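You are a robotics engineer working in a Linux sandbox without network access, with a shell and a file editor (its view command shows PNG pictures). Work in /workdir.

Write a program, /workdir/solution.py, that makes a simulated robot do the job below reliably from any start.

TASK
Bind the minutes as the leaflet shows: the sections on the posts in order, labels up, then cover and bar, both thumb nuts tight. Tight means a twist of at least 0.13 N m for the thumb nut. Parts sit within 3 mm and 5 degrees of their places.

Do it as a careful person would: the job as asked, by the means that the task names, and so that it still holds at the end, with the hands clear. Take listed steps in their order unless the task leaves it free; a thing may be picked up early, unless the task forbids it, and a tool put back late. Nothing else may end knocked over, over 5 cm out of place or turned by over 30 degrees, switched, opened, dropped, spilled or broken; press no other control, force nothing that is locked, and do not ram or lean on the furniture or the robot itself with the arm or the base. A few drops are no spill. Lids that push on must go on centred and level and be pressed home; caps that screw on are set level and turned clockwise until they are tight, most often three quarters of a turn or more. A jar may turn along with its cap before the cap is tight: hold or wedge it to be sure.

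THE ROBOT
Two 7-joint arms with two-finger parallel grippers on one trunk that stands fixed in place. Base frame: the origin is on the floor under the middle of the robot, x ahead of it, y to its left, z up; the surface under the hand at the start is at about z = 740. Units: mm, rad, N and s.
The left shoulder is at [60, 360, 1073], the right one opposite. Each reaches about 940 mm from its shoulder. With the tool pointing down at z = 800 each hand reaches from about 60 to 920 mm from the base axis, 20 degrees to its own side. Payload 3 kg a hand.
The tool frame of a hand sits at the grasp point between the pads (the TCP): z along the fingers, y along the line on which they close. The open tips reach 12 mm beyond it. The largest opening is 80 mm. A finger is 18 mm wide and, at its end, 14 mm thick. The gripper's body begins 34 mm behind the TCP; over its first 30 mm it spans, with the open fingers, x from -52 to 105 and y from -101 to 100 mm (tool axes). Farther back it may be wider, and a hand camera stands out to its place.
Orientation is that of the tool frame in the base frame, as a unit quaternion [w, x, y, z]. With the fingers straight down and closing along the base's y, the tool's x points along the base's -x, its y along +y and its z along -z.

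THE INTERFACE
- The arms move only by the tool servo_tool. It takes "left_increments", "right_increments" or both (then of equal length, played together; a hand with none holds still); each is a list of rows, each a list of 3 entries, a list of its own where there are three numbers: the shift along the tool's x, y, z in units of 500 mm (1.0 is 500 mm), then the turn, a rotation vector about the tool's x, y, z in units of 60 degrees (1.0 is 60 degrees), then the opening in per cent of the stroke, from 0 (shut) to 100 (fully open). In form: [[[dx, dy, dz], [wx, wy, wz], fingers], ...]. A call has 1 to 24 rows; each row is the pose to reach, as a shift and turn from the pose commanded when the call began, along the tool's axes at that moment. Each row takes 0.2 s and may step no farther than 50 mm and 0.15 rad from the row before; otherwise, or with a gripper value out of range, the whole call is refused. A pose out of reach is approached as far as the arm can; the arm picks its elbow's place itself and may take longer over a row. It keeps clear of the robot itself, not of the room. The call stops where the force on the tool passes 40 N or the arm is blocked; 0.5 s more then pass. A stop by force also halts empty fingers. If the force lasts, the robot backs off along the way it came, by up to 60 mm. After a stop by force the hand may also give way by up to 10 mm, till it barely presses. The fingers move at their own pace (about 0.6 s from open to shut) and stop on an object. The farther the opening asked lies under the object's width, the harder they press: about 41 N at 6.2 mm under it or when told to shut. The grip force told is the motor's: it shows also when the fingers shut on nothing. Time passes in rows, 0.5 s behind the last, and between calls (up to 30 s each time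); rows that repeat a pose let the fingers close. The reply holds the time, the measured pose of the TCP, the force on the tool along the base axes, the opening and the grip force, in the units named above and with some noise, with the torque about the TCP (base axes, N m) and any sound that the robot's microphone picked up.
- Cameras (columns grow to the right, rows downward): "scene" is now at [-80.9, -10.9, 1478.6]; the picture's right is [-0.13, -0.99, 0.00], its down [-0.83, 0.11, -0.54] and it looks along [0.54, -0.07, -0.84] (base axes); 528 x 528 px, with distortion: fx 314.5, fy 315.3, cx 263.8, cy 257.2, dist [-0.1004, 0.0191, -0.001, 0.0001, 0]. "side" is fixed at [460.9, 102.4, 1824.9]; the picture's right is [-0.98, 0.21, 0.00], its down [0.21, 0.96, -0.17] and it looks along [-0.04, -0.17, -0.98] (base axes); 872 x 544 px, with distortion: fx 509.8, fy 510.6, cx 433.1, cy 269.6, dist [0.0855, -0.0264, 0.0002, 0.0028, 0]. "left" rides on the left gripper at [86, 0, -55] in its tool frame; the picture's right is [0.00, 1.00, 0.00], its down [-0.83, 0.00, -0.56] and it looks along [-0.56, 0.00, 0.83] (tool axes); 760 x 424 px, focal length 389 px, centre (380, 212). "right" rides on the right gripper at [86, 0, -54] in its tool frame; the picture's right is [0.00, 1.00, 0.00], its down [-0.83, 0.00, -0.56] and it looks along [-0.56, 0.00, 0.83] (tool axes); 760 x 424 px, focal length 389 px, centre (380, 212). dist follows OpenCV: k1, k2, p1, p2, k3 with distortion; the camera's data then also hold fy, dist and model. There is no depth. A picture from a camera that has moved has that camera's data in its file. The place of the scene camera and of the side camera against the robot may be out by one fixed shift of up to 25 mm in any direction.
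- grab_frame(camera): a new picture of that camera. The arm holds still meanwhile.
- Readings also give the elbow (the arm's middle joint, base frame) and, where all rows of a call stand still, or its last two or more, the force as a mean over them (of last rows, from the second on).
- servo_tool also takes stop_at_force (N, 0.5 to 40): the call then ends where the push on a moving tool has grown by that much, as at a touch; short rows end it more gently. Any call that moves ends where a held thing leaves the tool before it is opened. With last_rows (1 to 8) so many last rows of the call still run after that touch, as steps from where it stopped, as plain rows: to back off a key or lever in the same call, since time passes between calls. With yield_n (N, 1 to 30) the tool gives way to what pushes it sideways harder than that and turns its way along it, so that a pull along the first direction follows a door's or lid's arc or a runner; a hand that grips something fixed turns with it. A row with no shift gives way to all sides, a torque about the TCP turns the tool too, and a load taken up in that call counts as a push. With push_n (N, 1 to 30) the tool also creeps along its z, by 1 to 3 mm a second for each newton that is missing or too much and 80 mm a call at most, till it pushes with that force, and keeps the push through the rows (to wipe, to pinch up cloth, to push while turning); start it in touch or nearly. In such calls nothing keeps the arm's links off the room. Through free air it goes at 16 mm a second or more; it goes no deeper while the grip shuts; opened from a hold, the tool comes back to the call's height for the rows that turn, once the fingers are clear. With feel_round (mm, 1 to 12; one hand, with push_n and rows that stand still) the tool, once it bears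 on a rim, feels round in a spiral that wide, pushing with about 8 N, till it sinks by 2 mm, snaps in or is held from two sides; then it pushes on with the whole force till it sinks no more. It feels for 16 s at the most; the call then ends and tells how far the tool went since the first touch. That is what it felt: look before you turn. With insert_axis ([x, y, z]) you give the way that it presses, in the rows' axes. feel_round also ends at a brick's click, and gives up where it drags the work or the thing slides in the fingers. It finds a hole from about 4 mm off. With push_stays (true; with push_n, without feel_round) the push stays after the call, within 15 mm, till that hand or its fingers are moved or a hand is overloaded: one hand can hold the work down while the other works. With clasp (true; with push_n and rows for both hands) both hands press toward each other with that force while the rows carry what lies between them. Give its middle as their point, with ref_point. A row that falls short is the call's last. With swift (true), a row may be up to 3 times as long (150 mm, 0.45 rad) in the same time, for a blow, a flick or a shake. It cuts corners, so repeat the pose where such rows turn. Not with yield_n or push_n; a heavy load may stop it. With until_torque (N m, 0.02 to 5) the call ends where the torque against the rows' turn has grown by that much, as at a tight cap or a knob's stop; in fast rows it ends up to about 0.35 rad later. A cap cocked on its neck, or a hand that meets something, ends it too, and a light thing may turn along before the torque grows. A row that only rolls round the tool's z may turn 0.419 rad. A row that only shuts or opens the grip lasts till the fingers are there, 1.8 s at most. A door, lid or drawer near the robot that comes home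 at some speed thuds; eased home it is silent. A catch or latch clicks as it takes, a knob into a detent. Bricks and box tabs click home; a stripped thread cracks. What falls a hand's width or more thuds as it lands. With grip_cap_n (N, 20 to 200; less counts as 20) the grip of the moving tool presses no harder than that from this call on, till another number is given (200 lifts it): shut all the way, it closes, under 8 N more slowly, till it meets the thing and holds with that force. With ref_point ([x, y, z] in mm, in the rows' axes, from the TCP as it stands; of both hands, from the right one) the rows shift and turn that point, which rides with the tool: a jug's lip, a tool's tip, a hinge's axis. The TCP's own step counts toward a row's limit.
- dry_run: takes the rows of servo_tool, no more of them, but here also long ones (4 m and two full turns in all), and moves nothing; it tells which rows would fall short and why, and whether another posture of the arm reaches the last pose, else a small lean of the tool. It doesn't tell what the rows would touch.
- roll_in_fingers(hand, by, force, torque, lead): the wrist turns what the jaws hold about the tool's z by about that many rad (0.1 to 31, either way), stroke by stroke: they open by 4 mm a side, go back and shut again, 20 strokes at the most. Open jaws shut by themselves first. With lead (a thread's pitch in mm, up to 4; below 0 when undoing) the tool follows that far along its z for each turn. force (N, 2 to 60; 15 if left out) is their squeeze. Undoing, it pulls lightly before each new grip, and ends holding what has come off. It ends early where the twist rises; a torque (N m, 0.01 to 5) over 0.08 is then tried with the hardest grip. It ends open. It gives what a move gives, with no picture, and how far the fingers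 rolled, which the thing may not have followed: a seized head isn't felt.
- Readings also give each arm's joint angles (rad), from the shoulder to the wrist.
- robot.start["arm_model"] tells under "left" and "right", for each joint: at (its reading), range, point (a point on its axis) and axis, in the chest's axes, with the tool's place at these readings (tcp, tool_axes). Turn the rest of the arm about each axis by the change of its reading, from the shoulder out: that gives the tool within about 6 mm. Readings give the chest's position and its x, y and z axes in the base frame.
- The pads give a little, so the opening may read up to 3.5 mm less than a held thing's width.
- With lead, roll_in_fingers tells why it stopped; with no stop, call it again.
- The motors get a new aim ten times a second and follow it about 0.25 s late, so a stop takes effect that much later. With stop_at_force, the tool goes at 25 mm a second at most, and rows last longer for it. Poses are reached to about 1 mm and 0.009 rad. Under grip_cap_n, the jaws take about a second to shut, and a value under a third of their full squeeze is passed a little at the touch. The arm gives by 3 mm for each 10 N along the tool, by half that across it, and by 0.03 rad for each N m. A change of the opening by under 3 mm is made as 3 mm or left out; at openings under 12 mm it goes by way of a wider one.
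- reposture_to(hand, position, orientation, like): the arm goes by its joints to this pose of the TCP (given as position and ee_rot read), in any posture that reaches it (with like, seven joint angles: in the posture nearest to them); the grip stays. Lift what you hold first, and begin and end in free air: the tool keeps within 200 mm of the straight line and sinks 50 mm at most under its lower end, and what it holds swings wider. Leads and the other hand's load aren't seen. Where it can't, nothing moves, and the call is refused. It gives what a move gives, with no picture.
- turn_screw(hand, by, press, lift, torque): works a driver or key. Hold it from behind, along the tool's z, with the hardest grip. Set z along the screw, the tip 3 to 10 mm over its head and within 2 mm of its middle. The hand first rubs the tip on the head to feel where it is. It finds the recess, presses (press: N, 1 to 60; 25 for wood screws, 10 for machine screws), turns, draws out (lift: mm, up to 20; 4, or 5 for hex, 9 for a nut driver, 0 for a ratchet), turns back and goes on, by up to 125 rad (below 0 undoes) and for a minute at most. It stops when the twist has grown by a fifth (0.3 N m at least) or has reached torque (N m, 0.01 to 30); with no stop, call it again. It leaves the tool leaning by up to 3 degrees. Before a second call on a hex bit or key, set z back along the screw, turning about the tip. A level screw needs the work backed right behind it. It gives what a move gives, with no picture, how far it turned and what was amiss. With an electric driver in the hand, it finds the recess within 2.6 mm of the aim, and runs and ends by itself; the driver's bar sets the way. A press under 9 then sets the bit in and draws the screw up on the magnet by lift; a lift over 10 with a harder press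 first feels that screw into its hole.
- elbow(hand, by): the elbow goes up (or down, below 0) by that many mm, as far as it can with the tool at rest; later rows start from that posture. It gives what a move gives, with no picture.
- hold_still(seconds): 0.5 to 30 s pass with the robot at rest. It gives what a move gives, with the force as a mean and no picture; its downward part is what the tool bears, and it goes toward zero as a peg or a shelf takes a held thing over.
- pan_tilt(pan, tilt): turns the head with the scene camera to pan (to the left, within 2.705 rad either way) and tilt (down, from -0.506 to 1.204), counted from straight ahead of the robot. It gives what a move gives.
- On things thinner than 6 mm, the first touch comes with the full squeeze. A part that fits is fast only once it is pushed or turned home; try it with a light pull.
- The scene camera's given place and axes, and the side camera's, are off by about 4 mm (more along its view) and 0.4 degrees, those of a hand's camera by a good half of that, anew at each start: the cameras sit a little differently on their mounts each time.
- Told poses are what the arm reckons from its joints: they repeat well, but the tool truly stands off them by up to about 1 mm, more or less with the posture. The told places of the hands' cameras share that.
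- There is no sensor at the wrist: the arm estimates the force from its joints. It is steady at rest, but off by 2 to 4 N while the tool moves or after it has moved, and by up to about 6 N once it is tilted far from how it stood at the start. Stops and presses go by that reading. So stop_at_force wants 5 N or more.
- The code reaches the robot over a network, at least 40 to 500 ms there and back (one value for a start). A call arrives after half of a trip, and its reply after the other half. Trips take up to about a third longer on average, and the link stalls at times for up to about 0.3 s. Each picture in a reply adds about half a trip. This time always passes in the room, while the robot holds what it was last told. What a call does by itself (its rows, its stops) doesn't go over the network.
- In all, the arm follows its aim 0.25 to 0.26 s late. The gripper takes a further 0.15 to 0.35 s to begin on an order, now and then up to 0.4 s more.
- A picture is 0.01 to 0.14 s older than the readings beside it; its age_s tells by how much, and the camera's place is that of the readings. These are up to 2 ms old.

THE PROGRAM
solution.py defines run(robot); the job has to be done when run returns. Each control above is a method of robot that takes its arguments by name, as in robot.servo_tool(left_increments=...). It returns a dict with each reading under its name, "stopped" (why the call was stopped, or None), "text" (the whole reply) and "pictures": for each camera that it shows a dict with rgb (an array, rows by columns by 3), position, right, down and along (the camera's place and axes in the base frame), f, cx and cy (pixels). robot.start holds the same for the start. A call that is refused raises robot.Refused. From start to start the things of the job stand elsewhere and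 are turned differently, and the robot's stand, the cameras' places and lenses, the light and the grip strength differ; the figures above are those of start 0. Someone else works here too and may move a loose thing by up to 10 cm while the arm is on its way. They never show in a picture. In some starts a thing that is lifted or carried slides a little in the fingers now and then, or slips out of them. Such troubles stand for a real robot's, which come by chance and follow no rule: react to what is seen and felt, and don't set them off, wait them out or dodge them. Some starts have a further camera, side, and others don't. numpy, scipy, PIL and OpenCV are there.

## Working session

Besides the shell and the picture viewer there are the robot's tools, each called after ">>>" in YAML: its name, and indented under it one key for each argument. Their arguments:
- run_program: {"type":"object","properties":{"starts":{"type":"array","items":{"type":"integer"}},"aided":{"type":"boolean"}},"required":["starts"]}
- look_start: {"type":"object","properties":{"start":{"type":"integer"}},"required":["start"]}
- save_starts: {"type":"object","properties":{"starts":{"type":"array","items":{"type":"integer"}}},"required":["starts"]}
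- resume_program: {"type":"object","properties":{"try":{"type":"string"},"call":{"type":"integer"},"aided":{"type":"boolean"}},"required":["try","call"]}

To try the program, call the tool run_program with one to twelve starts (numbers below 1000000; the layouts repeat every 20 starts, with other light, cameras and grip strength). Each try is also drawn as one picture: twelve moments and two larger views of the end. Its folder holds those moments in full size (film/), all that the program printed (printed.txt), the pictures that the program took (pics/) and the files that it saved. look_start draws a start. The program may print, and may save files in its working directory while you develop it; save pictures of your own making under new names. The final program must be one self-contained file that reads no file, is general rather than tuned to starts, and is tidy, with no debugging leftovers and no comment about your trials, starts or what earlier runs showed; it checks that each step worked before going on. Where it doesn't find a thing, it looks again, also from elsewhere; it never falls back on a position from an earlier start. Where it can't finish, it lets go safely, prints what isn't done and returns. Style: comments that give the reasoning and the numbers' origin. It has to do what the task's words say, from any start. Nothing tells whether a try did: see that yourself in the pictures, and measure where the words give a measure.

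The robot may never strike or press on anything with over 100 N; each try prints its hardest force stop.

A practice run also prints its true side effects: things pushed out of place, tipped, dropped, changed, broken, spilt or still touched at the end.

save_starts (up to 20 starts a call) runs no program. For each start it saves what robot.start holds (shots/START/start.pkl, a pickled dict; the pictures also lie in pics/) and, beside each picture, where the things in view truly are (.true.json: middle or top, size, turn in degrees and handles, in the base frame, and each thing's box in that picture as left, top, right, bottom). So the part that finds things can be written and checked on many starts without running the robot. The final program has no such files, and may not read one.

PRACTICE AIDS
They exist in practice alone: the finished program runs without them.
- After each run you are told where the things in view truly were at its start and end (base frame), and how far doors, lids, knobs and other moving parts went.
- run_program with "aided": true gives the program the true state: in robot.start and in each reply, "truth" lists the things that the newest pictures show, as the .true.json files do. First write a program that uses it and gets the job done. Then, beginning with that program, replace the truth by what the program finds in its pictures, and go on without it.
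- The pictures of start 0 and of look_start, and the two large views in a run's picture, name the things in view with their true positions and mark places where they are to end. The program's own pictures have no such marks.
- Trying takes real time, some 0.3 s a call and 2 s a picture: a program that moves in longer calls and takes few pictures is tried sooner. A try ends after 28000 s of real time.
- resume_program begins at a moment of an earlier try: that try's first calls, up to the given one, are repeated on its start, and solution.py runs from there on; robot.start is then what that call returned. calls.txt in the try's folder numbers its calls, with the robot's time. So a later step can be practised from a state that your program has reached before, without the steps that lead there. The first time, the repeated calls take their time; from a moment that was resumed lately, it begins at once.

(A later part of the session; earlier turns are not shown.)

```bash
cd /workdir && cat mk.sh && wc -l src/*.py && cat src/a_core.py
```

```text
#!/bin/sh
# usage: mk.sh [experiment]; without one, the final program
cd /workdir
if [ -n "$1" ]; then cat src/[a-y]_*.py tools/dev.py tools/$1.py > solution.py; else cat src/[a-z]_*.py | grep -v '# DBG$' > solution.py; fi
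python -m py_compile solution.py
  248 src/a_core.py
   52 src/b_see.py
  339 src/c_find.py
  292 src/d_job.py
  227 src/e_fallen.py
  164 src/f_sheets.py
  340 src/g_nuts.py
   16 src/z_run.py
 1678 total
from itertools import combinations, product

import cv2
import numpy as np
from scipy import ndimage
from scipy.optimize import least_squares, linear_sum_assignment
from scipy.spatial.transform import Rotation

X, Y, Z = np.eye(3)
DOWN = np.diag([-1.0, 1.0, -1.0])   # fingers down, closing along y, camera toward the robot

# Sizes of the kit in mm, as measured from pictures. Heights count from the board's top.
BOARD_T = 9.0
BOARD_Z = 740.0 + BOARD_T           # on the table; refined from the post tips
PLATE = (216.0, 152.0)              # back and cover: along the spine, across it
PLATE_T, SECTION_T = 3.0, 5.0
SECTION_LENGTH, SECTION_HEIGHT = 210.0, 150.0
HOLE_TO_EDGE = 138.0                # from the line of the holes to the far edge, in all sheets
POST_TO_SPINE, POST_GAP, POST_H = 14.0, 80.0, 50.0
POST_R, POST_TOP_R, POST_CHAMFER = 2.5, 1.6, 1.4
HOLE_R = 2.8
BAR, BAR_T, BAR_TOP = (180.0, 20.0), 4.0, 16.0
NUT_R, NUT_H, NUT_HOLE_R = 12.0, 14.0, 2.5
KNURL_H, COLLAR_R = 10.0, 7.0       # a nut is a knurled disc on a collar; it screws on collar first
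TAB_WIDTH, TAB_HEIGHT = 35.0, 11.0
SLOT_PITCH, RACK_FACE = 39.0, 8.0   # the rack's face counts from its first slot
LEAFLET_NORMAL = np.array([-0.82, 0.0, 0.57])   # it leans back by 35 degrees
SECTIONS = 6
PAIR = np.array([[-POST_GAP / 2, 0, 0], [POST_GAP / 2, 0, 0]])   # two posts or holes, from their middle


class Trouble(Exception):
    """A step failed in a way that the program cannot mend."""


class Dropped(Exception):
    """What a hand held has slipped out of it."""


# ---------------------------------------------------------------- geometry

def rot(axis, degrees):
    return Rotation.from_rotvec(np.radians(degrees) * np.asarray(axis, float)).as_matrix()


def unit(v):
    return np.asarray(v, float) / np.linalg.norm(v)


def yaw_of(axes):
    return float(np.degrees(np.arctan2(axes[1, 0], axes[0, 0])))


def angle_between(R0, R1):
    return float(np.linalg.norm(Rotation.from_matrix(R0.T @ R1).as_rotvec()))


class Frame:
    """A level frame: an origin and a turn about the vertical, in degrees."""

    def __init__(self, origin, yaw=0.0):
        self.origin, self.yaw = np.array(origin, float), float(yaw)
        self.R = rot(Z, yaw)

    def at(self, x, y=0.0, z=0.0):
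        return self.origin + self.R @ np.array([x, y, z], float)

    def points(self, local):
        return self.origin + np.asarray(local, float) @ self.R.T

    def local(self, p):
        return (np.asarray(p, float) - self.origin) @ self.R


def between(a, b):
    """The frame halfway between two points, with its x toward the second."""
    return Frame((a + b) / 2, np.degrees(np.arctan2(b[1] - a[1], b[0] - a[0])))


# ---------------------------------------------------------------- pictures

def tint(rgb):
    """Log of red and of blue over green: a colour apart from its brightness."""
    rgb = np.log(np.asarray(rgb, np.float32) + 4.0)
    return rgb[..., ::2] - rgb[..., 1:2]


class View:
    """One picture with its camera. `mount` corrects the told place (3 mm, 3 rad, camera axes)."""

    def __init__(self, picture, mount=np.zeros(6)):
        self.picture = picture
        self.rgb = np.asarray(picture["rgb"], np.float32)
        self.smooth = cv2.GaussianBlur(self.rgb, (0, 0), 0.6)
        self.red, self.blue = np.moveaxis(tint(self.smooth), -1, 0)
        self.light = self.smooth.mean(-1)
        self.f = np.array([picture["f"], picture.get("fy", picture["f"])], float)
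        self.c = np.array([picture["cx"], picture["cy"]], float) - 0.5   # pixel centres
        self.told_axes = np.array([picture[k] for k in ("right", "down", "along")], float).T
        self.told_position = np.array(picture["position"], float)
        self.set_mount(mount)

    def set_mount(self, mount):
        self.position = self.told_position + self.told_axes @ mount[:3]
        self.axes = self.told_axes @ Rotation.from_rotvec(mount[3:]).as_matrix()

    def project(self, points):
        q = (np.asarray(points, float) - self.position) @ self.axes
        return q[..., :2] / np.maximum(q[..., 2:], 1e-3) * self.f + self.c

    def ray(self, pixels):
        q = (np.asarray(pixels, float) - self.c) / self.f
        return np.concatenate([q, np.ones(q.shape[:-1] + (1,))], -1) @ self.axes.T

    def on_plane(self, pixels, point, normal=Z):
        d = self.ray(pixels)
        return self.position + d * ((point - self.position) @ normal / (d @ normal))[..., None]

    def sample(self, points, image=None):
        """Colours at 3D points (an array of rows by columns); NaN outside the picture."""
        uv = self.project(points).astype(np.float32)
        return cv2.remap(self.rgb if image is None else image, uv[..., 0], uv[..., 1],
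                         cv2.INTER_LINEAR, borderValue=(np.nan,) * 4)


# ---------------------------------------------------------------- arms

CAMERA_AT = np.array([86.0, 0.0, -55.0])                    # in the tool frame
CAMERA_AXES = rot(Y, -34.2) @ rot(Z, 90)                    # right, down, along in the tool frame


def camera_pose(eye, target, right):
    """The tool pose that puts the hand camera at `eye`, looking at `target`."""
    along = unit(np.asarray(target, float) - eye)
    right = unit(right - along * (right @ along))
    R = np.array([right, np.cross(along, right), along]).T @ CAMERA_AXES.T
    return eye - R @ CAMERA_AT, R


class Arm:
    """One arm. Rows count from the commanded pose, so that pose is tracked beside the measured one."""

    def __init__(self, robot, side):
        self.robot, self.side = robot, side
        self.mount, self.holding = np.zeros(6), False
        self.read(robot.start)
        self.sync()
        self.asked = self.opening

    def read(self, reply):
        w, x, y, z = reply[self.side + "_ee_rot"]
        self.R_now = Rotation.from_quat([x, y, z, w]).as_matrix()
        self.p_now = np.array(reply[self.side + "_position"], float)
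        self.force = np.array(reply[self.side + "_force"], float)
        self.opening = float(reply[self.side + "_opening"])
        self.reply = reply
        return reply

    def sync(self):
        self.p, self.R = self.p_now.copy(), self.R_now.copy()

    def rows(self, poses, openings):
        return [[(self.R.T @ (p - self.p) / 500).tolist(),
                 (Rotation.from_matrix(self.R.T @ R).as_rotvec() / (np.pi / 3)).tolist(),
                 float(np.clip(opening / 0.8, 0, 100))] for (p, R), opening in zip(poses, openings)]

    def play(self, poses, openings=None, **options):
        """Runs poses as rows; returns why it stopped, or None."""
        openings = [self.asked] * len(poses) if openings is None else list(openings)
        for i in range(0, len(poses), 24):
            part = poses[i:i + 24]
            rows = self.rows(part, openings[i:i + 24])
            self.read(self.robot.servo_tool(**{self.side + "_increments": rows}, **options))
            self.p, self.R = np.array(part[-1][0], float), part[-1][1]
            self.asked = float(openings[i:i + 24][-1])
            if self.holding and (self.opening < 1.0 or "left the tool" in (self.reply["stopped"] or "")):
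                self.holding = False
                self.sync()
                raise Dropped
            # The arm gives by 3 mm for 10 N; what is beyond that, it could not reach.
            short = (np.linalg.norm(self.p_now - self.p) > 3 + 0.3 * np.linalg.norm(self.force)
                     or angle_between(self.R_now, self.R) > 0.08)
            if self.reply["stopped"] or short:
                self.sync()
                return self.reply["stopped"] or "fell short"
        return None

    def steps(self, way, step, turn):
        poses, (p0, R0) = [], (self.p, self.R)
        for p, R in way:
            w = Rotation.from_matrix(R0.T @ R).as_rotvec()
            n = max(1, int(np.ceil(max(np.linalg.norm(p - p0) / step, np.linalg.norm(w) / turn))))
            poses += [(p0 + (p - p0) * k / n, R0 @ Rotation.from_rotvec(w * k / n).as_matrix())
                      for k in range(1, n + 1)]
            p0, R0 = p, R
        return poses

    def follow(self, way, step=40.0, turn=0.13, settle=0, **options):
        """Straight lines through (position, orientation) pairs; `settle` repeats the last row."""
        poses = self.steps(way, step, turn)
        return self.play(poses + poses[-1:] * settle, **options)

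    def go(self, p, R=None, **options):
        return self.follow([(np.array(p, float), self.R if R is None else R)], **options)

    def travel(self, p, R, height, exact=True, **options):
        """Up to `height` if it is lower, over, and down to the pose. If `exact`, it has to get there."""
        top = max(height, p[2])
        way = [(np.r_[self.p[:2], top], self.R)] if self.p[2] < top - 1 else []
        stopped = self.follow(way + [(np.r_[p[:2], top], R), (np.array(p, float), R)], **options)
        if stopped and self.go(p, R, step=20.0, settle=2) and exact:
            raise Trouble(f"the {self.side} hand did not get to {np.round(p)}: {stopped}")

    def reaches(self, p, R):
        reply = self.robot.dry_run(**{self.side + "_increments": self.rows([(p, R)], [self.asked])})
        return "short" not in reply["text"]

    def raise_elbow(self):
        """Under a low elbow, the wrist of a tilted hand hangs low enough to meet the standing sheets."""
        self.read(self.robot.elbow(hand=self.side, by=200))
        self.sync()
        if self.holding and self.opening < 1.0:
            self.holding = False
            raise Dropped

    def lift(self, by, **options):
        return self.go(self.p + by * Z, **options)

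    def fingers(self, opening, rows=2, **options):
        return self.play([(self.p, self.R)] * rows, [opening] * rows, **options)

    def grip(self, width):
        """Shuts the fingers. They hold the thing if they stop near its width; the pads give a little."""
        self.fingers(0.0, rows=4)
        self.holding = max(width - 4.0, 1.0) < self.opening < width + 2.0
        return self.holding

    def release(self, opening):
        self.holding = False
        self.fingers(opening, rows=3)

    def open_slowly(self):
        self.holding = False
        self.play([(self.p, self.R)] * 8, np.linspace(8, 80, 8))

    def look(self):
        reply = self.robot.grab_frame(camera=self.side)
        return View(reply["pictures"][self.side], self.mount)
```

```bash
cd /workdir && cat src/b_see.py src/c_find.py
```

```text
# ---------------------------------------------------------------- outlines

def circle(centre, radius, axes=np.eye(3), count=48):
    a = np.linspace(0, 2 * np.pi, count, endpoint=False)
    return centre + radius * (np.outer(np.cos(a), axes[:, 0]) + np.outer(np.sin(a), axes[:, 1]))


def outline(view, points, count=72):
    """Evenly spaced pixels round the silhouette of a convex body, and their outward normals."""
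    hull = cv2.convexHull(view.project(points).astype(np.float32))[:, 0].astype(float)
    hull = np.vstack([hull, hull[:1]])
    run = np.r_[0, np.cumsum(np.linalg.norm(np.diff(hull, axis=0), axis=1))]
    s = np.linspace(0, run[-1], count, endpoint=False)
    pixels = np.column_stack([np.interp(s, run, hull[:, k]) for k in (0, 1)])
    along = np.roll(pixels, -1, 0) - np.roll(pixels, 1, 0)
    normals = along[:, ::-1] * [1, -1] / np.linalg.norm(along, axis=1)[:, None]
    return pixels, normals * np.sign(np.sum(normals * (pixels - pixels.mean(0))))


def colours_at(image, pixels):
    flat = np.asarray(pixels, float).reshape(-1, 2)[:, ::-1].T
    found = [ndimage.map_coordinates(image[..., k], flat, order=1, mode="nearest") for k in range(3)]
    return np.stack(found, -1).reshape(np.shape(pixels)[:-1] + (3,))


def outline_score(image, pixels, normals, shifts):
    """How well an outline fits at each shift, from 0 to 1: a step across it, calm just outside."""
    at = pixels + np.asarray(shifts, float)[..., None, :]
    inner, outer, near, far = (colours_at(image, at + t * normals) for t in (-1.0, 1.0, 3.0, 8.0))
    step, *unrest = (np.linalg.norm(outer - other, axis=-1) for other in (inner, near, far))
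    return np.mean(step / (step + 0.8 * sum(unrest) + 8.0), -1)


def fit_outline(image, pixels, normals, reach):
    """The shift in pixels, at most `reach`, that lays an outline on the picture's edges, and its score."""
    grid = np.stack(np.mgrid[-reach:reach + 1, -reach:reach + 1], -1).reshape(-1, 2).astype(float)
    scores = outline_score(image, pixels, normals, grid)
    shift, score = grid[np.argmax(scores)], float(scores.max())
    # To a fraction of a pixel: along each normal, the edge is where the colour has gone half the
    # way from the outside's. Blur makes things look a little larger or smaller, so the size is free.
    t, fit = np.arange(3.0, -1.6, -0.25), np.r_[shift, 0.0]
    for _ in range(3):
        across = colours_at(image, pixels[:, None] + fit[:2] + (t + fit[2])[:, None] * normals[:, None])
        change = np.linalg.norm(across - across[:, :3].mean(1, keepdims=True), axis=-1)
        change = np.maximum.accumulate(change, axis=1) + 1e-6 * np.arange(len(t))
        edge = np.array([np.interp(c[-1] / 2, c, t) for c in change])
        trust = change[:, -1] / (change[:, -1] + 12.0)
        fit = fit + least_squares(lambda s: np.r_[trust * (normals @ s[:2] + s[2] - edge), 0.5 * (fit[2] + s[2])],
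                                  np.zeros(3), loss="soft_l1", f_scale=0.3).x
    return fit[:2], score


# ---------------------------------------------------------------- finding the parts

def patches(view, mask, z):
    """The mask's patches laid on the level plane z, each as (frame, length, width, filled share)."""
    mask = cv2.morphologyEx(mask.astype(np.uint8), cv2.MORPH_OPEN, np.ones((3, 3), np.uint8))
    for contour in cv2.findContours(mask, cv2.RETR_EXTERNAL, cv2.CHAIN_APPROX_NONE)[0]:
        if len(contour) < 20 or view.ray(contour[:, 0])[:, 2].max() > -0.2:
            continue
        points = view.on_plane(contour[:, 0], z * Z)[:, :2].astype(np.float32)
        middle, (a, b), yaw = cv2.minAreaRect(points)
        yaw = (yaw + (0 if a >= b else 90) + 90) % 180 - 90
        yield Frame([*middle, z], yaw), max(a, b), min(a, b), cv2.contourArea(points) / max(a * b, 1)


# The direction of each colour in the plane of tint(), in degrees; they lie 26 or more apart.
HUES = {"red": -15, "orange": -58, "yellow": -84, "green": -128, "blue": 151, "purple": 48, "navy": 100}


def hue_gaps(red, blue):
    """Degrees between a tint and each of HUES, along the last axis."""
    hue = np.degrees(np.arctan2(blue, red))[..., None]
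    return np.abs((hue - np.array(list(HUES.values())) + 180) % 360 - 180)


def coloured(red, blue, colour, level):
    """Where tints are of one of HUES, and stronger than `level`."""
    nearest = np.argmin(hue_gaps(red, blue), -1)
    return (nearest == list(HUES).index(colour)) & (np.hypot(red, blue) > level)


def sheet_masks(view, colour):
    """Masks of a sheet's colour, at several levels since light and cameras differ. Navy is too
    weak a colour for a steady hue; the blue section has far less red in it."""
    if colour == "navy":
        return ((view.blue > level) & (view.red > -0.5) for level in (0.12, 0.05, 0.2, -0.02))
    return (coloured(view.red, view.blue, colour, level) for level in (0.5, 0.35, 0.65, 0.25))


def find_spine(view, colour, z):
    """The middle of the left long edge of a sheet that lies level, as a frame. A section is 6 mm
    shorter than the cover, and its tab makes it 9 mm wider."""
    for mask in sheet_masks(view, colour):
        for frame, length, width, filled in patches(view, mask, z):
            if abs(length - PLATE[0]) < 14 and abs(width - PLATE[1]) < 14 and filled > 0.8:
                return Frame(frame.at(0, width / 2), frame.yaw)
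    return None


def lies_flat(view, top, colour):
    """Whether a sheet lies on the posts with its label up. `top` is the frame between the posts
    where its upper face should be; a sheet that hangs 4 mm higher seems to end short of the spine."""
    def colours(xs, ys):
        return view.sample(top.points([[[x, y, 0] for x in xs] for y in ys]), cv2.blur(view.smooth, (7, 1)))
    face = colours(range(-100, 101, 5), range(-132, -19, 4))
    own = np.nanmedian(tint(face), (0, 1))
    label = np.mean(face.min(-1) > 1.5 * np.nanmedian(face.min(-1)))        # a fifth of the face
    # Glare changes the colour along the spine, so each place there is compared with its neighbour.
    inner, outer = colours((-80, -70, -60, -20, 0, 20, 60, 70, 80), (3.0, 9.5)) + 4.0
    at_spine = np.mean(np.abs(np.log(outer / inner)).max(1) < 0.15)
    print("flat", own, round(label, 2), round(at_spine, 2))  # DBG
    return hue_gaps(*own)[list(HUES).index(colour)] < 35 and label > 0.06 and at_spine > 0.7


def metal_masks(view):
    """Masks of what is grey like the bar: lighter than the board and less yellow than the rests."""
    grey = (np.abs(view.red) < 0.25) & (view.blue > -0.25) & (view.blue < 0.12)
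    levels = np.median(view.light) * np.array([1.3, 1.15, 1.5, 1.0, 1.8, 2.3])
    return ((grey & (view.light > level)).astype(np.uint8) for level in levels)


def shows_strip(view, mask, frame):
    """Whether the mask covers a bar at this frame and ends at a long side; a label may touch the other."""
    grid = frame.points([[[x, y, 0] for x in range(-76, 77, 4)] for y in (-7, 7, -14, 14)])
    shares = np.mean(view.sample(grid, mask.astype(np.float32)) > 0.5, 1)
    return shares[:2].mean() > 0.8 and shares[2:].min() < 0.4


def find_bars(view, z):
    """What may be the bar, laid on the level plane z: two small holes in a grey strip, a post gap apart."""
    for mask in metal_masks(view):
        contours, tree = cv2.findContours(mask, cv2.RETR_CCOMP, cv2.CHAIN_APPROX_NONE)
        inner = [c[:, 0] for k, c in enumerate(contours) if tree[0, k, 3] >= 0 and 8 < len(c) < 40]
        holes = [view.on_plane(c.mean(0), z * Z) for c in inner]
        for a, b in combinations(sorted(holes, key=lambda hole: hole[0]), 2):
            if abs(np.linalg.norm(b - a) - POST_GAP) < 6:
                frame = between(a, b)
                if shows_strip(view, mask, frame):
                    yield frame


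def pixels_per_mm(view, point):
    return view.f[0] / ((point - view.position) @ view.axes[:, 2])


def find_hole(view, centre, reach_mm, radius=HOLE_R, axes=np.eye(3)):
    """The pixel of a round hole's middle, sought round the guess `centre`, and the fit's score."""
    pixels, normals = outline(view, circle(centre, radius, axes), 36)
    shift, score = fit_outline(view.smooth, pixels, normals, int(np.ceil(reach_mm * pixels_per_mm(view, centre))))
    return view.project(centre) + shift, score


def find_tip(view, top, reach_mm, stripes=None):
    """The same for the top of a post, by the silhouette of its bright, threaded end. Edges behind
    it that run in the direction `stripes`, such as a label's, are taken out of the picture first."""
    body = np.vstack([circle(top, POST_TOP_R), circle(top - POST_CHAMFER * Z, POST_R),
                      circle(top - 8 * Z, POST_R)])
    pixels, normals = outline(view, body)
    aim, image = view.project(top), view.smooth
    keep = normals @ unit(view.project(top - Z) - aim) < 0.35
    if stripes is not None:
        step, size = view.project(top + stripes) - aim, image.shape[1::-1]
        beside = [cv2.warpAffine(image, np.column_stack([np.eye(2), mm * step]), size) for mm in (-13, -7, 7, 13)]
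        image = image - np.median(beside + [image], 0)
    shift, score = fit_outline(image, pixels[keep], normals[keep],
                               int(np.ceil(reach_mm * pixels_per_mm(view, top))))
    return aim + shift, score


def fit_nut(view, top, reach_mm):
    """The middle of a nut's top face near the guess `top`, and the fit's score. It is 0 unless
    there is a yellowish disc with a dark hole."""
    for reach in (reach_mm, 1.5):
        pixels, normals = outline(view, np.vstack([circle(top, NUT_R), circle(top - NUT_H * Z, NUT_R)]))
        aim = view.project(top)
        keep = normals @ (view.project(top - Z) - aim) <= 0.02
        hole = outline(view, circle(top, NUT_HOLE_R), 24)
        shift, score = fit_outline(view.smooth, np.vstack([pixels[keep], hole[0]]),
                                   np.vstack([normals[keep], hole[1]]),
                                   int(np.ceil(reach * pixels_per_mm(view, top))))
        top = view.on_plane(aim + shift, top)
    face = view.sample(circle(top, 0.6 * NUT_R)[None], view.smooth)[0]
    middle = view.sample(circle(top, 0.7)[None], view.smooth)[0]
    is_nut = np.mean(tint(face)[:, 1] < -0.3) > 0.9 and middle.mean() < 0.8 * face.mean()
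    return top, score * is_nut


def brass_spots(view, z):
    """The middles of brass-coloured patches of about a nut's size, laid on the level plane z."""
    brass = (view.blue < -0.55) & (view.red > 0.0) & (view.red < 0.5)
    return [frame.origin for frame, length, width, _ in patches(view, brass, z)
            if 11 < width < 36 and 20 < length < 56]


def find_nuts(view, z):
    """The tops of the nuts that lie flat, laid on the level plane z."""
    return [top for top, score in (fit_nut(view, spot, 10.0) for spot in brass_spots(view, z)) if score > 0.2]


def brass_near(view, point):
    """The mask of the brass thing at a point, with its greenish flanks and its nearly white glare."""
    mask = (view.red > -0.2) & (view.blue < np.where(view.smooth[..., 1] > 245, -0.1, -0.5))
    labels, _ = ndimage.label(ndimage.binary_opening(ndimage.binary_fill_holes(mask), iterations=2))
    rows, columns = np.indices(mask.shape)
    near = np.linalg.norm(np.dstack([columns, rows]) - view.project(point), axis=-1) < 15 * pixels_per_mm(view, point)
    return labels == 1 + np.argmax(np.bincount(labels[near], minlength=2)[1:])


def fit_tumbled_nut(views, guess, grounds):
    """Tries each way that a nut can lie against its silhouettes, from straight above and from aslant.
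    Returns the overlap, the ground's height, the middle of the knurled disc and the way to the collar."""
    def drawn(view, middle, collar):
        mask, axes = np.zeros(view.light.shape, np.uint8), Rotation.align_vectors([collar], [Z])[0].as_matrix()
        for radius, end in ((NUT_R, -KNURL_H / 2), (COLLAR_R, NUT_H - KNURL_H / 2)):
            rims = np.vstack([circle(middle + h * collar, radius, axes) for h in (KNURL_H / 2, end)])
            cv2.fillConvexPoly(mask, cv2.convexHull(np.round(8 * view.project(rims)).astype(np.int32)), 1, shift=3)
        return mask > 0

    def centre(mask):
        moments = cv2.moments(mask.astype(np.uint8))
        return np.array([moments["m10"], moments["m01"]]) / max(moments["m00"], 1)
    above, masks, fits = views[0], [brass_near(view, guess) for view in views], []
    ways = [(-Z, NUT_H - KNURL_H / 2), (Z, KNURL_H / 2)] + [(rot(Z, yaw) @ X, NUT_R) for yaw in range(0, 360, 8)]
    for ground, (collar, height) in product(grounds, ways):
        middle = above.on_plane(centre(masks[0]), (ground + height) * Z)
        middle = above.on_plane(2 * centre(masks[0]) - centre(drawn(above, middle, collar)), middle)
        pairs = [(mask, drawn(view, middle, collar)) for view, mask in zip(views, masks)]
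        fits.append((np.mean([np.sum(a & b) / max(np.sum(a | b), 1) for a, b in pairs]), ground, middle, collar))
    print("ways", [(round(f[0], 3), round(f[1]), f[3].round(1).tolist()) for f in sorted(fits, key=lambda fit: -fit[0])[:2]], round(max(f[0] for f in fits if f[3][2] == 1), 3))  # DBG
    return max(fits, key=lambda fit: fit[0])


def triangulate(views, pixels):
    """The point nearest to the rays through one pixel of each view."""
    across = [np.eye(3) - np.outer(d, d) for d in (unit(v.ray(at)) for v, at in zip(views, pixels))]
    return np.linalg.solve(sum(across), sum(a @ v.position for a, v in zip(across, views)))


def sheet_rim(view, colour, foot):
    """Pixels round the largest patch of a sheet's colour, leaving out the leaflet behind `foot`."""
    rows, columns = np.indices(view.light.shape)
    before = foot.local(view.on_plane(np.dstack([columns, rows]), foot.origin))[..., 0] < 30
    mask = next(sheet_masks(view, colour)) & before
    if colour != "navy" and mask.any():
        level = 0.6 * np.percentile(np.hypot(view.red, view.blue)[mask], 90)
        mask = coloured(view.red, view.blue, colour, level) & before
    mask = cv2.morphologyEx(mask.astype(np.uint8), cv2.MORPH_OPEN, np.ones((3, 3), np.uint8))
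    contours = cv2.findContours(mask, cv2.RETR_EXTERNAL, cv2.CHAIN_APPROX_NONE)[0]
    rim = max(contours, key=cv2.contourArea, default=np.zeros((0, 1, 2), int))[::4, 0]
    return rim[ndimage.binary_erosion(before, iterations=3)[rim[:, 1], rim[:, 0]]]     # not where it is cut off


def find_tab(views, colour, rack, x):
    """The middle of a standing section's tab, sought along the rack near `x`, and how sure that is.
    All views show the colour there; beside it, at least one does not."""
    xs, ys = x + np.arange(-50.0, 51.0, 2.0), np.arange(-SECTIONS * SLOT_PITCH - 40, 61.0)
    grid = rack.points(np.dstack(np.broadcast_arrays(xs, ys[:, None], SECTION_HEIGHT + TAB_HEIGHT - 3)))
    seen = np.ma.masked_invalid([view.sample(grid, coloured(view.red, view.blue, colour, 0.25).astype(np.float32))
                                 for view in views])
    most, every = (ndimage.uniform_filter(m.filled(0) * (seen.count(0) > 1), (1, int(TAB_WIDTH / 2)))
                   for m in (seen.mean(0), seen.min(0)))
    score = most - np.max([np.roll(every, by, (0, 1)) for by in ((12, 0), (-12, 0), (0, 18), (0, -18))], 0)
    i, j = np.unravel_index(np.argmax(score), score.shape)
    return grid[i, j], score[i, j]


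def fit_sheet(views, rims, size):
    """Lays a rectangle in space on a sheet's rims in several views. Returns its middle, its axes
    (z up), and the share of the rims that fits. Rim inside it counts less: that may be hidden."""
    corners = np.array([[-1, -1, 0], [1, -1, 0], [1, 1, 0], [-1, 1, 0]]) * [*size, 0] / 2

    def miss(q):
        points, beyond = q[:3] + Rotation.from_euler("xyz", q[3:]).apply(corners), []
        for view, rim in zip(views, rims):
            at = view.project(points)
            normals = np.array([unit(side[::-1] * [1, -1]) for side in np.roll(at, -1, 0) - at])
            normals *= np.sign(np.sum(normals * (at - at.mean(0))))
            beyond.append((rim @ normals.T - np.sum(at * normals, 1)).max(1) + 0.5)
        beyond = np.concatenate(beyond)
        return np.where(beyond > 0, beyond, beyond / 2)

    def solve(q):
        for loss, scale in (("soft_l1", 3.0), ("cauchy", 1.0)):
            fit = least_squares(miss, q, loss=loss, f_scale=scale, x_scale=[1] * 3 + [0.01] * 3, max_nfev=60)
            q = fit.x
        return fit
    start = triangulate(views, [rim.mean(0) for rim in rims])
    fit = min((solve(np.r_[start, tilt, 0, 0]) for tilt in (0.0, -0.8, 0.8, 1.57)), key=lambda fit: fit.cost)
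    axes = Rotation.from_euler("xyz", fit.x[3:]).as_matrix()
    x, z = axes[:, 0] * np.sign(axes[0, 0]), axes[:, 2] * np.sign(axes[2, 2])
    return fit.x[:3], np.column_stack([x, np.cross(z, x), z]), np.mean(np.abs(fit.fun) < 1.5)


def shows_label(view, middle, axes):
    """Whether the white label shows on a sheet's upper face; it lies 20 to 70 mm from the middle."""
    xs, ys = np.meshgrid(np.arange(25.0, 66.0, 4), np.arange(-30.0, 31.0, 4))
    one, other = (view.sample(middle + np.dstack([x, ys, 0 * x]) @ axes.T, view.smooth).min(-1) for x in (xs, -xs))
    return np.median(one) > 1.5 * np.median(other)


def fit_pair(view, pixels, middle, axes):
    """Two holes or tips from their pixels. Their known gap gives the distance; they may be turned
    about the z of `axes`. Returns their middle and that turn in degrees."""
    def miss(q):
        return (view.project(q[:3] + PAIR @ (axes @ rot(Z, q[3])).T) - pixels).ravel()
    q = least_squares(miss, np.r_[middle, 0.0]).x
    return q[:3], float(q[3])


def read_leaflet(view, foot):
    """The sections' colours in the leaflet's order, or None. `foot` is a frame on the line before
    which the leaflet stands. Each step draws the new sheet in full colour, the older ones pale."""
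    rows, columns = np.indices(view.light.shape)
    pixels = np.dstack([columns, rows])
    behind = foot.local(view.on_plane(pixels, foot.at(0, 0, SECTION_HEIGHT + 15)))[..., 0] > -25
    strength, name = np.hypot(view.red, view.blue), np.argmin(hue_gaps(view.red, view.blue), -1)
    places = []
    for k in range(SECTIONS):
        mask = behind & (name == k) & (strength > 0.3)
        if mask.sum() < 200:
            return None
        mask = ndimage.binary_opening(mask & (strength > 0.7 * np.percentile(strength[mask], 90)))
        labels, count = ndimage.label(mask)
        largest = labels == 1 + np.argmax(np.bincount(labels.ravel(), minlength=2)[1:])
        if count == 0 or largest.sum() < 150:
            return None
        page = view.on_plane(pixels[largest].mean(0), foot.at(40), foot.R @ LEAFLET_NORMAL)
        places.append(foot.local(page)[1:] * [-1, 1])          # to the right and up, for a reader
    # The six steps fill two rows of three; the page may stand askew, so find the rows' slope first.
    def rows_at(turn):
        turned = np.array(places) @ rot(Z, turn)[:2, :2]
        by_height = np.argsort(-turned[:, 1]).reshape(2, 3)
        spread = np.ptp(turned[by_height, 1], axis=1).max()
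        return spread, [k for row in by_height for k in row[np.argsort(turned[row, 0])]]
    spread, order = min(rows_at(turn) for turn in range(-25, 26))
    return [list(HUES)[k] for k in order] if spread < 20 else None


def edge_map(view, frame, reach_x, reach_y, navy=False):
    """How well the top edge of an upright sheet fits at each place of a level frame, from 0 to 1.
    A section shows its white pages there, the cover its navy. Returns ys, xs and the map."""
    length, width = (PLATE[0], PLATE_T) if navy else (SECTION_LENGTH, SECTION_T)
    half = int(length / 4)
    xs = 2.0 * np.arange(-half - reach_x // 2, half + reach_x // 2 + 1)
    ys = 0.5 * np.arange(-2 * reach_y - 20, 2 * reach_y + 21)
    grid = frame.points(np.dstack([*np.meshgrid(xs, ys), np.zeros((len(ys), len(xs)))]))
    level = view.sample(grid, 100 * view.blue if navy else view.smooth.min(-1))
    side = int(width + 3)
    ridge = np.nan_to_num(np.minimum(level - np.roll(level, side, 0), level - np.roll(level, -side, 0)))
    ridge = np.maximum(ridge, 0) / (np.abs(ridge) + 12.0)
    fit = ndimage.uniform_filter(ndimage.uniform_filter1d(ridge, 3, 0), (int(2 * width) - 3, 2 * half + 1))
    return ys[20:-20], xs[half:-half], fit[20:-20, half:-half]


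def find_edge(view, guess, reach_x, reach_y, navy=False):
    """The frame at the middle of one sheet's top edge, and the fit's score."""
    best = None
    for turn in (0.0, -1.0, 1.0):
        frame = Frame(guess.origin, guess.yaw + turn)
        ys, xs, fit = edge_map(view, frame, reach_x, reach_y, navy)
        i, j = np.unravel_index(np.argmax(fit), fit.shape)
        if best is None or fit[i, j] > best[1] + 0.02:
            best = Frame(frame.at(xs[j], ys[i]), frame.yaw), float(fit[i, j])
    return best


def find_edges(view, guess):
    """The top edges of all sections in the rack, the nearest to the binder first."""
    best = 0.0, []
    for turn in np.arange(-12.0, 12.1, 1.0):
        frame = Frame(guess.origin, guess.yaw + turn)
        ys, xs, fit = edge_map(view, frame, 100, 220)
        profile = fit.max(1)
        peaks = np.flatnonzero((profile == ndimage.maximum_filter1d(profile, 81)) & (profile > 0.3))
        peaks = np.sort(peaks[np.argsort(-profile[peaks])[:SECTIONS]])[::-1]
        if profile[peaks].sum() > best[0]:
            best = profile[peaks].sum(), [Frame(frame.at(xs[np.argmax(fit[i])], ys[i]), frame.yaw) for i in peaks]
    return best[1]


def face_and_tab(view, edge):
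    """From the label's side: the tint of a section's face, and the x of its index tab's middle."""
    xs = np.arange(-100.0, 101.0, 2.0)
    face, above = (view.sample(edge.points([[[x, SECTION_T / 2, z] for x in xs] for z in zs]), view.smooth)
                   for zs in ((-6, -9, -12), (5, 6.5, 8)))
    colour = np.nanmedian(tint(face).reshape(-1, 2), 0)
    gap = np.nan_to_num(np.linalg.norm(tint(above) - colour, axis=-1).mean(0), nan=1.0)
    return colour, xs[np.argmin(ndimage.uniform_filter1d(gap, int(TAB_WIDTH / 2), mode="constant", cval=1.0))]
```

```bash
cd /workdir && cat src/d_job.py
```

```text
# ---------------------------------------------------------------- the job

HIGH = 1120.0           # a hand at this height clears the leaflet, the tallest thing here
CARRY = 326.0           # over the board: a hanging sheet's foot is then 15 mm over the other tabs
CARRY_LOW = 200.0       # the same where only the rack's 40 mm plates are in its way
LOW = 90.0              # over the board: fingertips and a held nut clear the posts and their nuts
ROOM = 300.0            # from the posts to the rack, for the tilted hand and its wrist
NEAR = 235.0            # the same, so that a fallen sheet reaches from the rack on to the stack
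HOOK_TILT = 35.0        # steeper, a hole's rim slides off the post's flat top
SHEET_GRIP = 9.0        # from a sheet's edge in to the TCP: the whole pad is on it
NUT_GRIP = 2.5          # from a nut's top up to the TCP; the fingertips stay 4 mm over the board
TIGHT = 0.13            # N m, as the task asks
FINGER, FINGER_TIP = (18.0, 14.0), 12.0     # a fingertip's width and thickness; its end beyond the TCP
YAWS = range(-165, 16, 15)                  # what the left wrist allows, with a margin
ACROSS = rot(Z, -90) @ DOWN                 # fingers down, closing along x, camera on the left
# The hand as boxes in the tool frame: fingertips (open by 40 mm), fingers, body, camera and wrist.
HAND = np.array([[[-9, -34, -34], [9, 34, 12]], [[-11, -47, -99], [11, 47, -10]],
                 [[-22, -101, -99], [22, 101, -34]], [[-52, -16, -99], [105, 16, -44]],
                 [[-52, -101, -300], [105, 101, -80]]])


def room(points, p, R):
    """How far the hand at this pose stays from all the points; below 0 if it would meet one."""
    q = (points - p) @ R
    return min(np.maximum(low - q, q - high).max(1).min() for low, high in HAND)


def size_of(colour):
    return PLATE if colour == "navy" else (SECTION_LENGTH, SECTION_HEIGHT)


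def thickness_of(colour):
    return PLATE_T if colour == "navy" else SECTION_T


class Bench:
    """What is known of the things on the board, and how it is found out."""

    def __init__(self, robot):
        self.robot = robot
        self.left, self.right = Arm(robot, "left"), Arm(robot, "right")
        self.floor = BOARD_Z        # height of the board's top
        self.tops = ["navy"]        # colour of the uppermost sheet on the posts; two while in doubt
        self.stack = PLATE_T        # height of the sheets on the posts, with the back
        self.posts = None           # frame between the two tips; its y points to the spine
        self.home = None            # where that frame was at first
        self.rack = None            # frame on the board, in the slot nearest to the binder
        self.slots = {}             # colour: (frame on the top edge, x of the tab), while in the rack
        self.rests = None           # frame on the bar's top while it lay on its rests
        self.bar = None             # the same frame, as long as the bar is loose
        self.nuts = []              # tops of the loose nuts
        self.nut_on = [False, False]
        self.tumbled = False        # whether a nut has fallen, so that it may lie any way up

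    def look_from(self, arm, eye, target, right=Y, height=0.0, **options):
        """A picture tells its own place, so it does no harm if the arm falls a little short."""
        arm.travel(*camera_pose(np.array(eye, float), target, right), height, exact=False, **options)
        return arm.look()

    def park(self, arm):
        """Far enough out that the other hand is free over the whole board."""
        y = self.home.origin[1] if self.home else 0.0
        arm.travel(np.array([420.0, y + 400 if arm is self.left else y - 600, HIGH]), DOWN, HIGH, exact=False)

    def board(self, x, y, z=0.0):
        """A point over the board, counted from the posts' first place."""
        return self.home.at(x, y, z - POST_H)

    # ------------------------------------------------------------ the binder

    def find_binder(self):
        """Finds the binder from high above, by the sheet on top."""
        self.park(self.right)
        near = np.array([480.0, 80.0]) if self.posts is None else self.posts.at(0, -60)[:2]
        for x, y in near + [(0, 0), (0, -140), (120, -20), (-100, -20), (0, 140)]:
            view = self.look_from(self.left, [x - 100, y, self.floor + 480], [x, y, self.floor], height=HIGH)
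            for colour in self.tops:
                spine = find_spine(view, colour, self.floor + self.stack)
                if spine is not None:
                    self.posts = Frame(spine.at(0, -POST_TO_SPINE, POST_H - self.stack), spine.yaw)
                    return
        raise Trouble("the binder is not in sight")

    def watch_pose(self):
        """From here the left camera looks along the holes of a tilted sheet, clear of the right hand."""
        return camera_pose(self.posts.at(0, 118, 130), self.posts.at(0, -12, 0), self.posts.R @ X)

    def feel_tips(self, P):
        """Steep views leave the height in doubt by 2 mm, so two fingertips rest on the posts' tips."""
        hand = self.left
        hand.asked = POST_GAP - FINGER[1]
        hand.travel(P.at(0, 0, FINGER_TIP + 8), P.R @ ACROSS, P.origin[2] + 45)
        hand.lift(-12, step=3.0, settle=2)
        height, touched = hand.p_now[2] - FINGER_TIP, hand.p_now[2] - hand.p[2] > 0.8
        hand.asked = 80.0
        hand.lift(40)
        return height if touched else None

    def calibrate(self):
        """The left camera sits some mm off its told place, and the posts want half a mm. Seen from
        four sides, the two tips tell both where they are and where the camera is."""
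        P, views = self.posts, []
        for p, R in ((P.at(15, 0, 45), P.R @ DOWN), (P.at(0, -15, 45), P.R @ ACROSS),
                     (P.at(-15, 0, 45), P.R @ rot(Z, -150) @ DOWN), self.watch_pose()):
            self.left.travel(p, R, P.origin[2] + (45 if views else 150), exact=False, settle=3)
            views.append(self.left.look())

        def tips_at(q):
            for view in views:
                view.set_mount(q[:6])
            return Frame(q[6:9], q[9]).points(PAIR)

        def miss(q, height, doubt):
            tips = tips_at(q)
            seen = np.ravel([view.project(tips) - at for view, at in zip(views, pixels)])
            # In units of what is to be expected: 0.5 px, and 2.5 mm and 0.004 rad for the mount.
            return np.r_[seen / 0.5, q[:3] / 2.5, q[3:6] / 0.004, (q[8] - height) / doubt]

        def solve(q, height, doubt):
            return least_squares(miss, q, x_scale="jac", loss="soft_l1", f_scale=2.0, args=(height, doubt))
        # The second round seeks the tips only where the first puts them; that mends a false find.
        q = np.r_[self.left.mount, P.origin, P.yaw]
        for reach in (8.0, 3.0):
            tips = tips_at(q)
            pixels = [[find_tip(view, top, reach)[0] for top in tips] for view in views]
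            fit = solve(q, P.origin[2], 2.0)
            q = fit.x
            print("calibration", q.round(3), np.abs(fit.fun).max().round(1))  # DBG
        height = self.feel_tips(Frame(q[6:9], q[9])) if np.abs(fit.fun).max() < 5 else None
        if height is None:
            return False
        q = solve(q, height, 0.15).x
        print("calibration", q.round(3))  # DBG
        self.left.mount, self.posts, self.floor = q[:6], Frame(q[6:9], q[9]), height - POST_H
        return True

    def see_posts(self, view, reach):
        """Follows the posts as the loose binder shifts. The tips' gap has to give their known height."""
        P = self.posts
        found = [find_tip(view, top, reach, P.R @ X) for top in P.points(PAIR)]
        pixels = np.array([pixel for pixel, _ in found])
        seen, turn = fit_pair(view, pixels, P.origin, P.R)
        print("posts", (seen - P.origin).round(1), round(turn, 2), [round(s, 2) for _, s in found])  # DBG
        if min(score for _, score in found) < 0.45 or abs(seen[2] - P.origin[2]) > 1.2 or abs(turn) > reach:
            return False
        self.posts = Frame(view.on_plane(pixels, P.origin).mean(0), P.yaw + turn)
        return True

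    def measure_posts(self, reach=5.0):
        """Measures the posts from the watching pose, and returns that picture."""
        for attempt, (x, y) in enumerate(((0, 118), (0, 70), (0, 118), (30, 90), (-30, 118))):
            if attempt in (2, 4):
                self.find_binder()
            P = self.posts
            view = self.look_from(self.left, P.at(x, y, 130), P.at(x, y - 130), P.R @ X, P.origin[2] + 45, settle=3)
            if self.see_posts(view, 12.0 if attempt else reach):
                return view
        raise Trouble("the posts are not in sight")

    # ------------------------------------------------------------ leaflet and rack

    def leaflet_foot(self):
        """The leaflet stands behind the board, whose far edge is 125 mm from the binder's middle."""
        return Frame(self.board(140, 0), self.home.yaw)

    def read_order(self):
        for x, y, z in ((-85, -50, 410), (-120, 20, 440), (-120, -120, 440), (-160, -50, 480)):
            view = self.look_from(self.left, self.board(x, y, z), self.board(295, y, 150), self.home.R @ Y,
                                  self.floor + 300)
            order = read_leaflet(view, self.leaflet_foot())
            if order:
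                return order
        raise Trouble("the leaflet could not be read")

    def read_rack(self):
        """Which colour stands in which slot. The cover is in the slot that shows no white pages."""
        guess = Frame(self.board(-15, -320, SECTION_HEIGHT), self.home.yaw)
        for x, y in ((-110, 200), (-60, 160), (-140, 240), (-25, 200), (-110, 100)):
            view = self.look_from(self.right, guess.at(x, y, 255), guess.at(5, y - 190), guess.R @ Y, HIGH)
            edges = find_edges(view, guess)
            if len(edges) < SECTIONS:
                continue
            first = edges[0]
            local = first.local([edge.origin for edge in edges])
            index = np.round(-local[:, 1] / SLOT_PITCH).astype(int)
            if np.abs(local[:, 1] + index * SLOT_PITCH).max() > 8 or index[-1] > SECTIONS:
                continue
            middle = np.median(local[:, 0])
            edges = [Frame(first.at(middle, y), first.yaw) for y in local[:, 1]]
            colours, tabs = zip(*(face_and_tab(view, edge) for edge in edges))
            gaps = hue_gaps(*np.transpose(colours))[:, :SECTIONS]
            which, names = linear_sum_assignment(np.nan_to_num(gaps, nan=180.0) ** 2)
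            print("rack", edges[0].origin, first.yaw, gaps[which, names].round(), np.array(tabs))  # DBG
            if gaps[which, names].max() < 40:
                self.slots = {list(HUES)[n]: (edges[k], tabs[k]) for k, n in zip(which, names)}
                free = min(set(range(SECTIONS + 1)) - set(index))
                self.slots["navy"] = Frame(first.at(middle, -free * SLOT_PITCH, 2), first.yaw), None
                self.rack = Frame(first.at(middle, 0, -SECTION_HEIGHT), first.yaw)
                return
        raise Trouble("the sections in the rack could not be told apart")

    # ------------------------------------------------------------ bar and nuts

    def survey_left(self):
        """Views of the board's left part, where the bar and the nuts lie; each from a new place."""
        self.left.asked = 80.0
        for x, y, z in ((-15, 150, 430), (40, 220, 380), (40, 60, 380), (-60, 220, 400), (-60, -40, 430)):
            yield self.look_from(self.left, self.board(x - 70, y, z), self.board(x, y), self.home.R @ Y,
                                 self.floor + 200)

    def look_close(self, point, R):
        """A picture from 50 mm short of a grip. Parts and posts are all measured from this offset,
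        so what is left of the camera's error is the same for both and drops out."""
        self.left.travel(point + R @ [-20, 0, -50], R, self.floor + LOW, settle=3)
        return self.left.look()

    def find_bar(self):
        """The bar is the strip with two dark holes; the board's edge can look like it, but has none.
        Once it has been moved, the holes' gap tells whether it lies on its rests, the cover or the board."""
        levels = self.floor + np.array([BAR_TOP, self.stack + BAR_T, BAR_T])
        for view in self.survey_left():
            for z in levels[:2]:
                for strip in find_bars(view, z):
                    pixels, scores = zip(*(find_hole(view, hole, 4.0) for hole in strip.points(PAIR)))
                    print("strip", strip.origin, strip.yaw, np.round(scores, 2))  # DBG
                    if min(scores) > 0.55:
                        middle, _ = fit_pair(view, np.array(pixels), strip.origin, strip.R)
                        level = min(levels, key=lambda level: abs(level - middle[2])) if self.rests else z
                        print("level", middle[2] - self.floor)  # DBG
                        self.bar = Frame(view.on_plane(view.project(middle), level * Z), strip.yaw)
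                        return
        raise Trouble("the bar is not in sight")

    def find_nuts(self):
        """Seeks the loose nuts. One that has fallen may lie on the binder, or on its side: from the
        second picture on, any brass spot counts that is not on the tabs, the rack or the leaflet."""
        self.nuts, z = [], self.floor + NUT_H
        for again, view in enumerate(self.survey_left()):
            spots = [spot for spot in brass_spots(view, z)
                     if again and self.leaflet_foot().local(spot)[0] < 0 and self.posts.local(spot)[1] > -125]
            for top in find_nuts(view, z) + spots:
                raised = view.on_plane(view.project(top), top + self.stack * Z)
                x, y, _ = self.posts.local(raised)
                if abs(x) < PLATE[0] / 2 and -HOLE_TO_EDGE < y < POST_TO_SPINE:
                    top = raised
                known = self.nuts + [tip for tip, on in zip(self.posts.points(PAIR), self.nut_on) if on]
                if all(np.linalg.norm((top - other)[:2]) > 1.5 * NUT_R for other in known):
                    self.nuts.append(top)
            if len(self.nuts) >= self.nut_on.count(False):
                return
        if not self.nuts:
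            raise Trouble("no loose thumb nut is in sight")

    def see_nut(self, view, guess):
        """The top of the nut near `guess`, or None. Its size in the picture tells whether it lies
        lower, beside the board."""
        top = min(find_nuts(view, guess[2]) or [guess], key=lambda top: np.linalg.norm(top - guess))
        top, score = fit_nut(view, top, 6.0)
        lower, lower_score = fit_nut(view, view.on_plane(view.project(top), guess - BOARD_T * Z), 2.0)
        if lower_score > score + 0.03:
            top, score = lower, lower_score
        print("nut", top - guess, round(score, 2))  # DBG
        return top if score > 0.3 and np.linalg.norm(top - guess) < 20 else None

    def obstacles(self, ground, nuts, bar=None):
        """Points on top of what stands higher than `ground` on and behind the board."""
        def grid(xs, ys, z):
            return [[x, y, z] for x in np.arange(xs[0], xs[1] + 1, 4.0) for y in np.arange(ys[0], ys[1] + 1, 4.0)]
        points = [self.posts.points(grid((-108, 108), (-138, 14), self.stack - POST_H))]
        points += [circle(tip + 4 * Z, NUT_R) if on else circle(tip, POST_R)
                   for tip, on in zip(self.posts.points(PAIR), self.nut_on)]
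        points += [circle(top, NUT_R) for top in nuts]
        points += [self.rests.points(grid((x - 6, x + 6), (-30, 30), -BAR_T)) for x in (-65, 65)]
        if bar is not None:
            points.append(bar.points(grid((-90, 90), (-10, 10), 0)))
        page = [[0.7 * (z + BOARD_T), y, z] for y in range(-400, 401, 20) for z in range(0, 260, 10)]
        points = np.vstack(points + [self.leaflet_foot().points(page)])
        return points[points[:, 2] > ground + 2]

    def roomiest(self, point, hold, ground, others, turns):
        """Each of `turns` is a yaw, a lean (camera up) and a cost in mm of room. Returns the lean and the
        pose, within the left arm's reach, that leave the most room when `point` is at `hold` in the hand."""
        points, ranked = self.obstacles(ground, others, self.bar), []
        for yaw, lean, cost in turns:
            R = self.home.R @ rot(Z, yaw) @ DOWN @ rot(Y, lean)
            ranked.append((min(room(points, point - R @ hold, R), 12.0) - cost, lean, point - R @ hold, R))
        for _, lean, p, R in sorted(ranked, key=lambda entry: -entry[0])[:25]:
            if self.left.reaches(p, R):
                return lean, p, R
        raise Trouble("a thumb nut is out of reach")
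```

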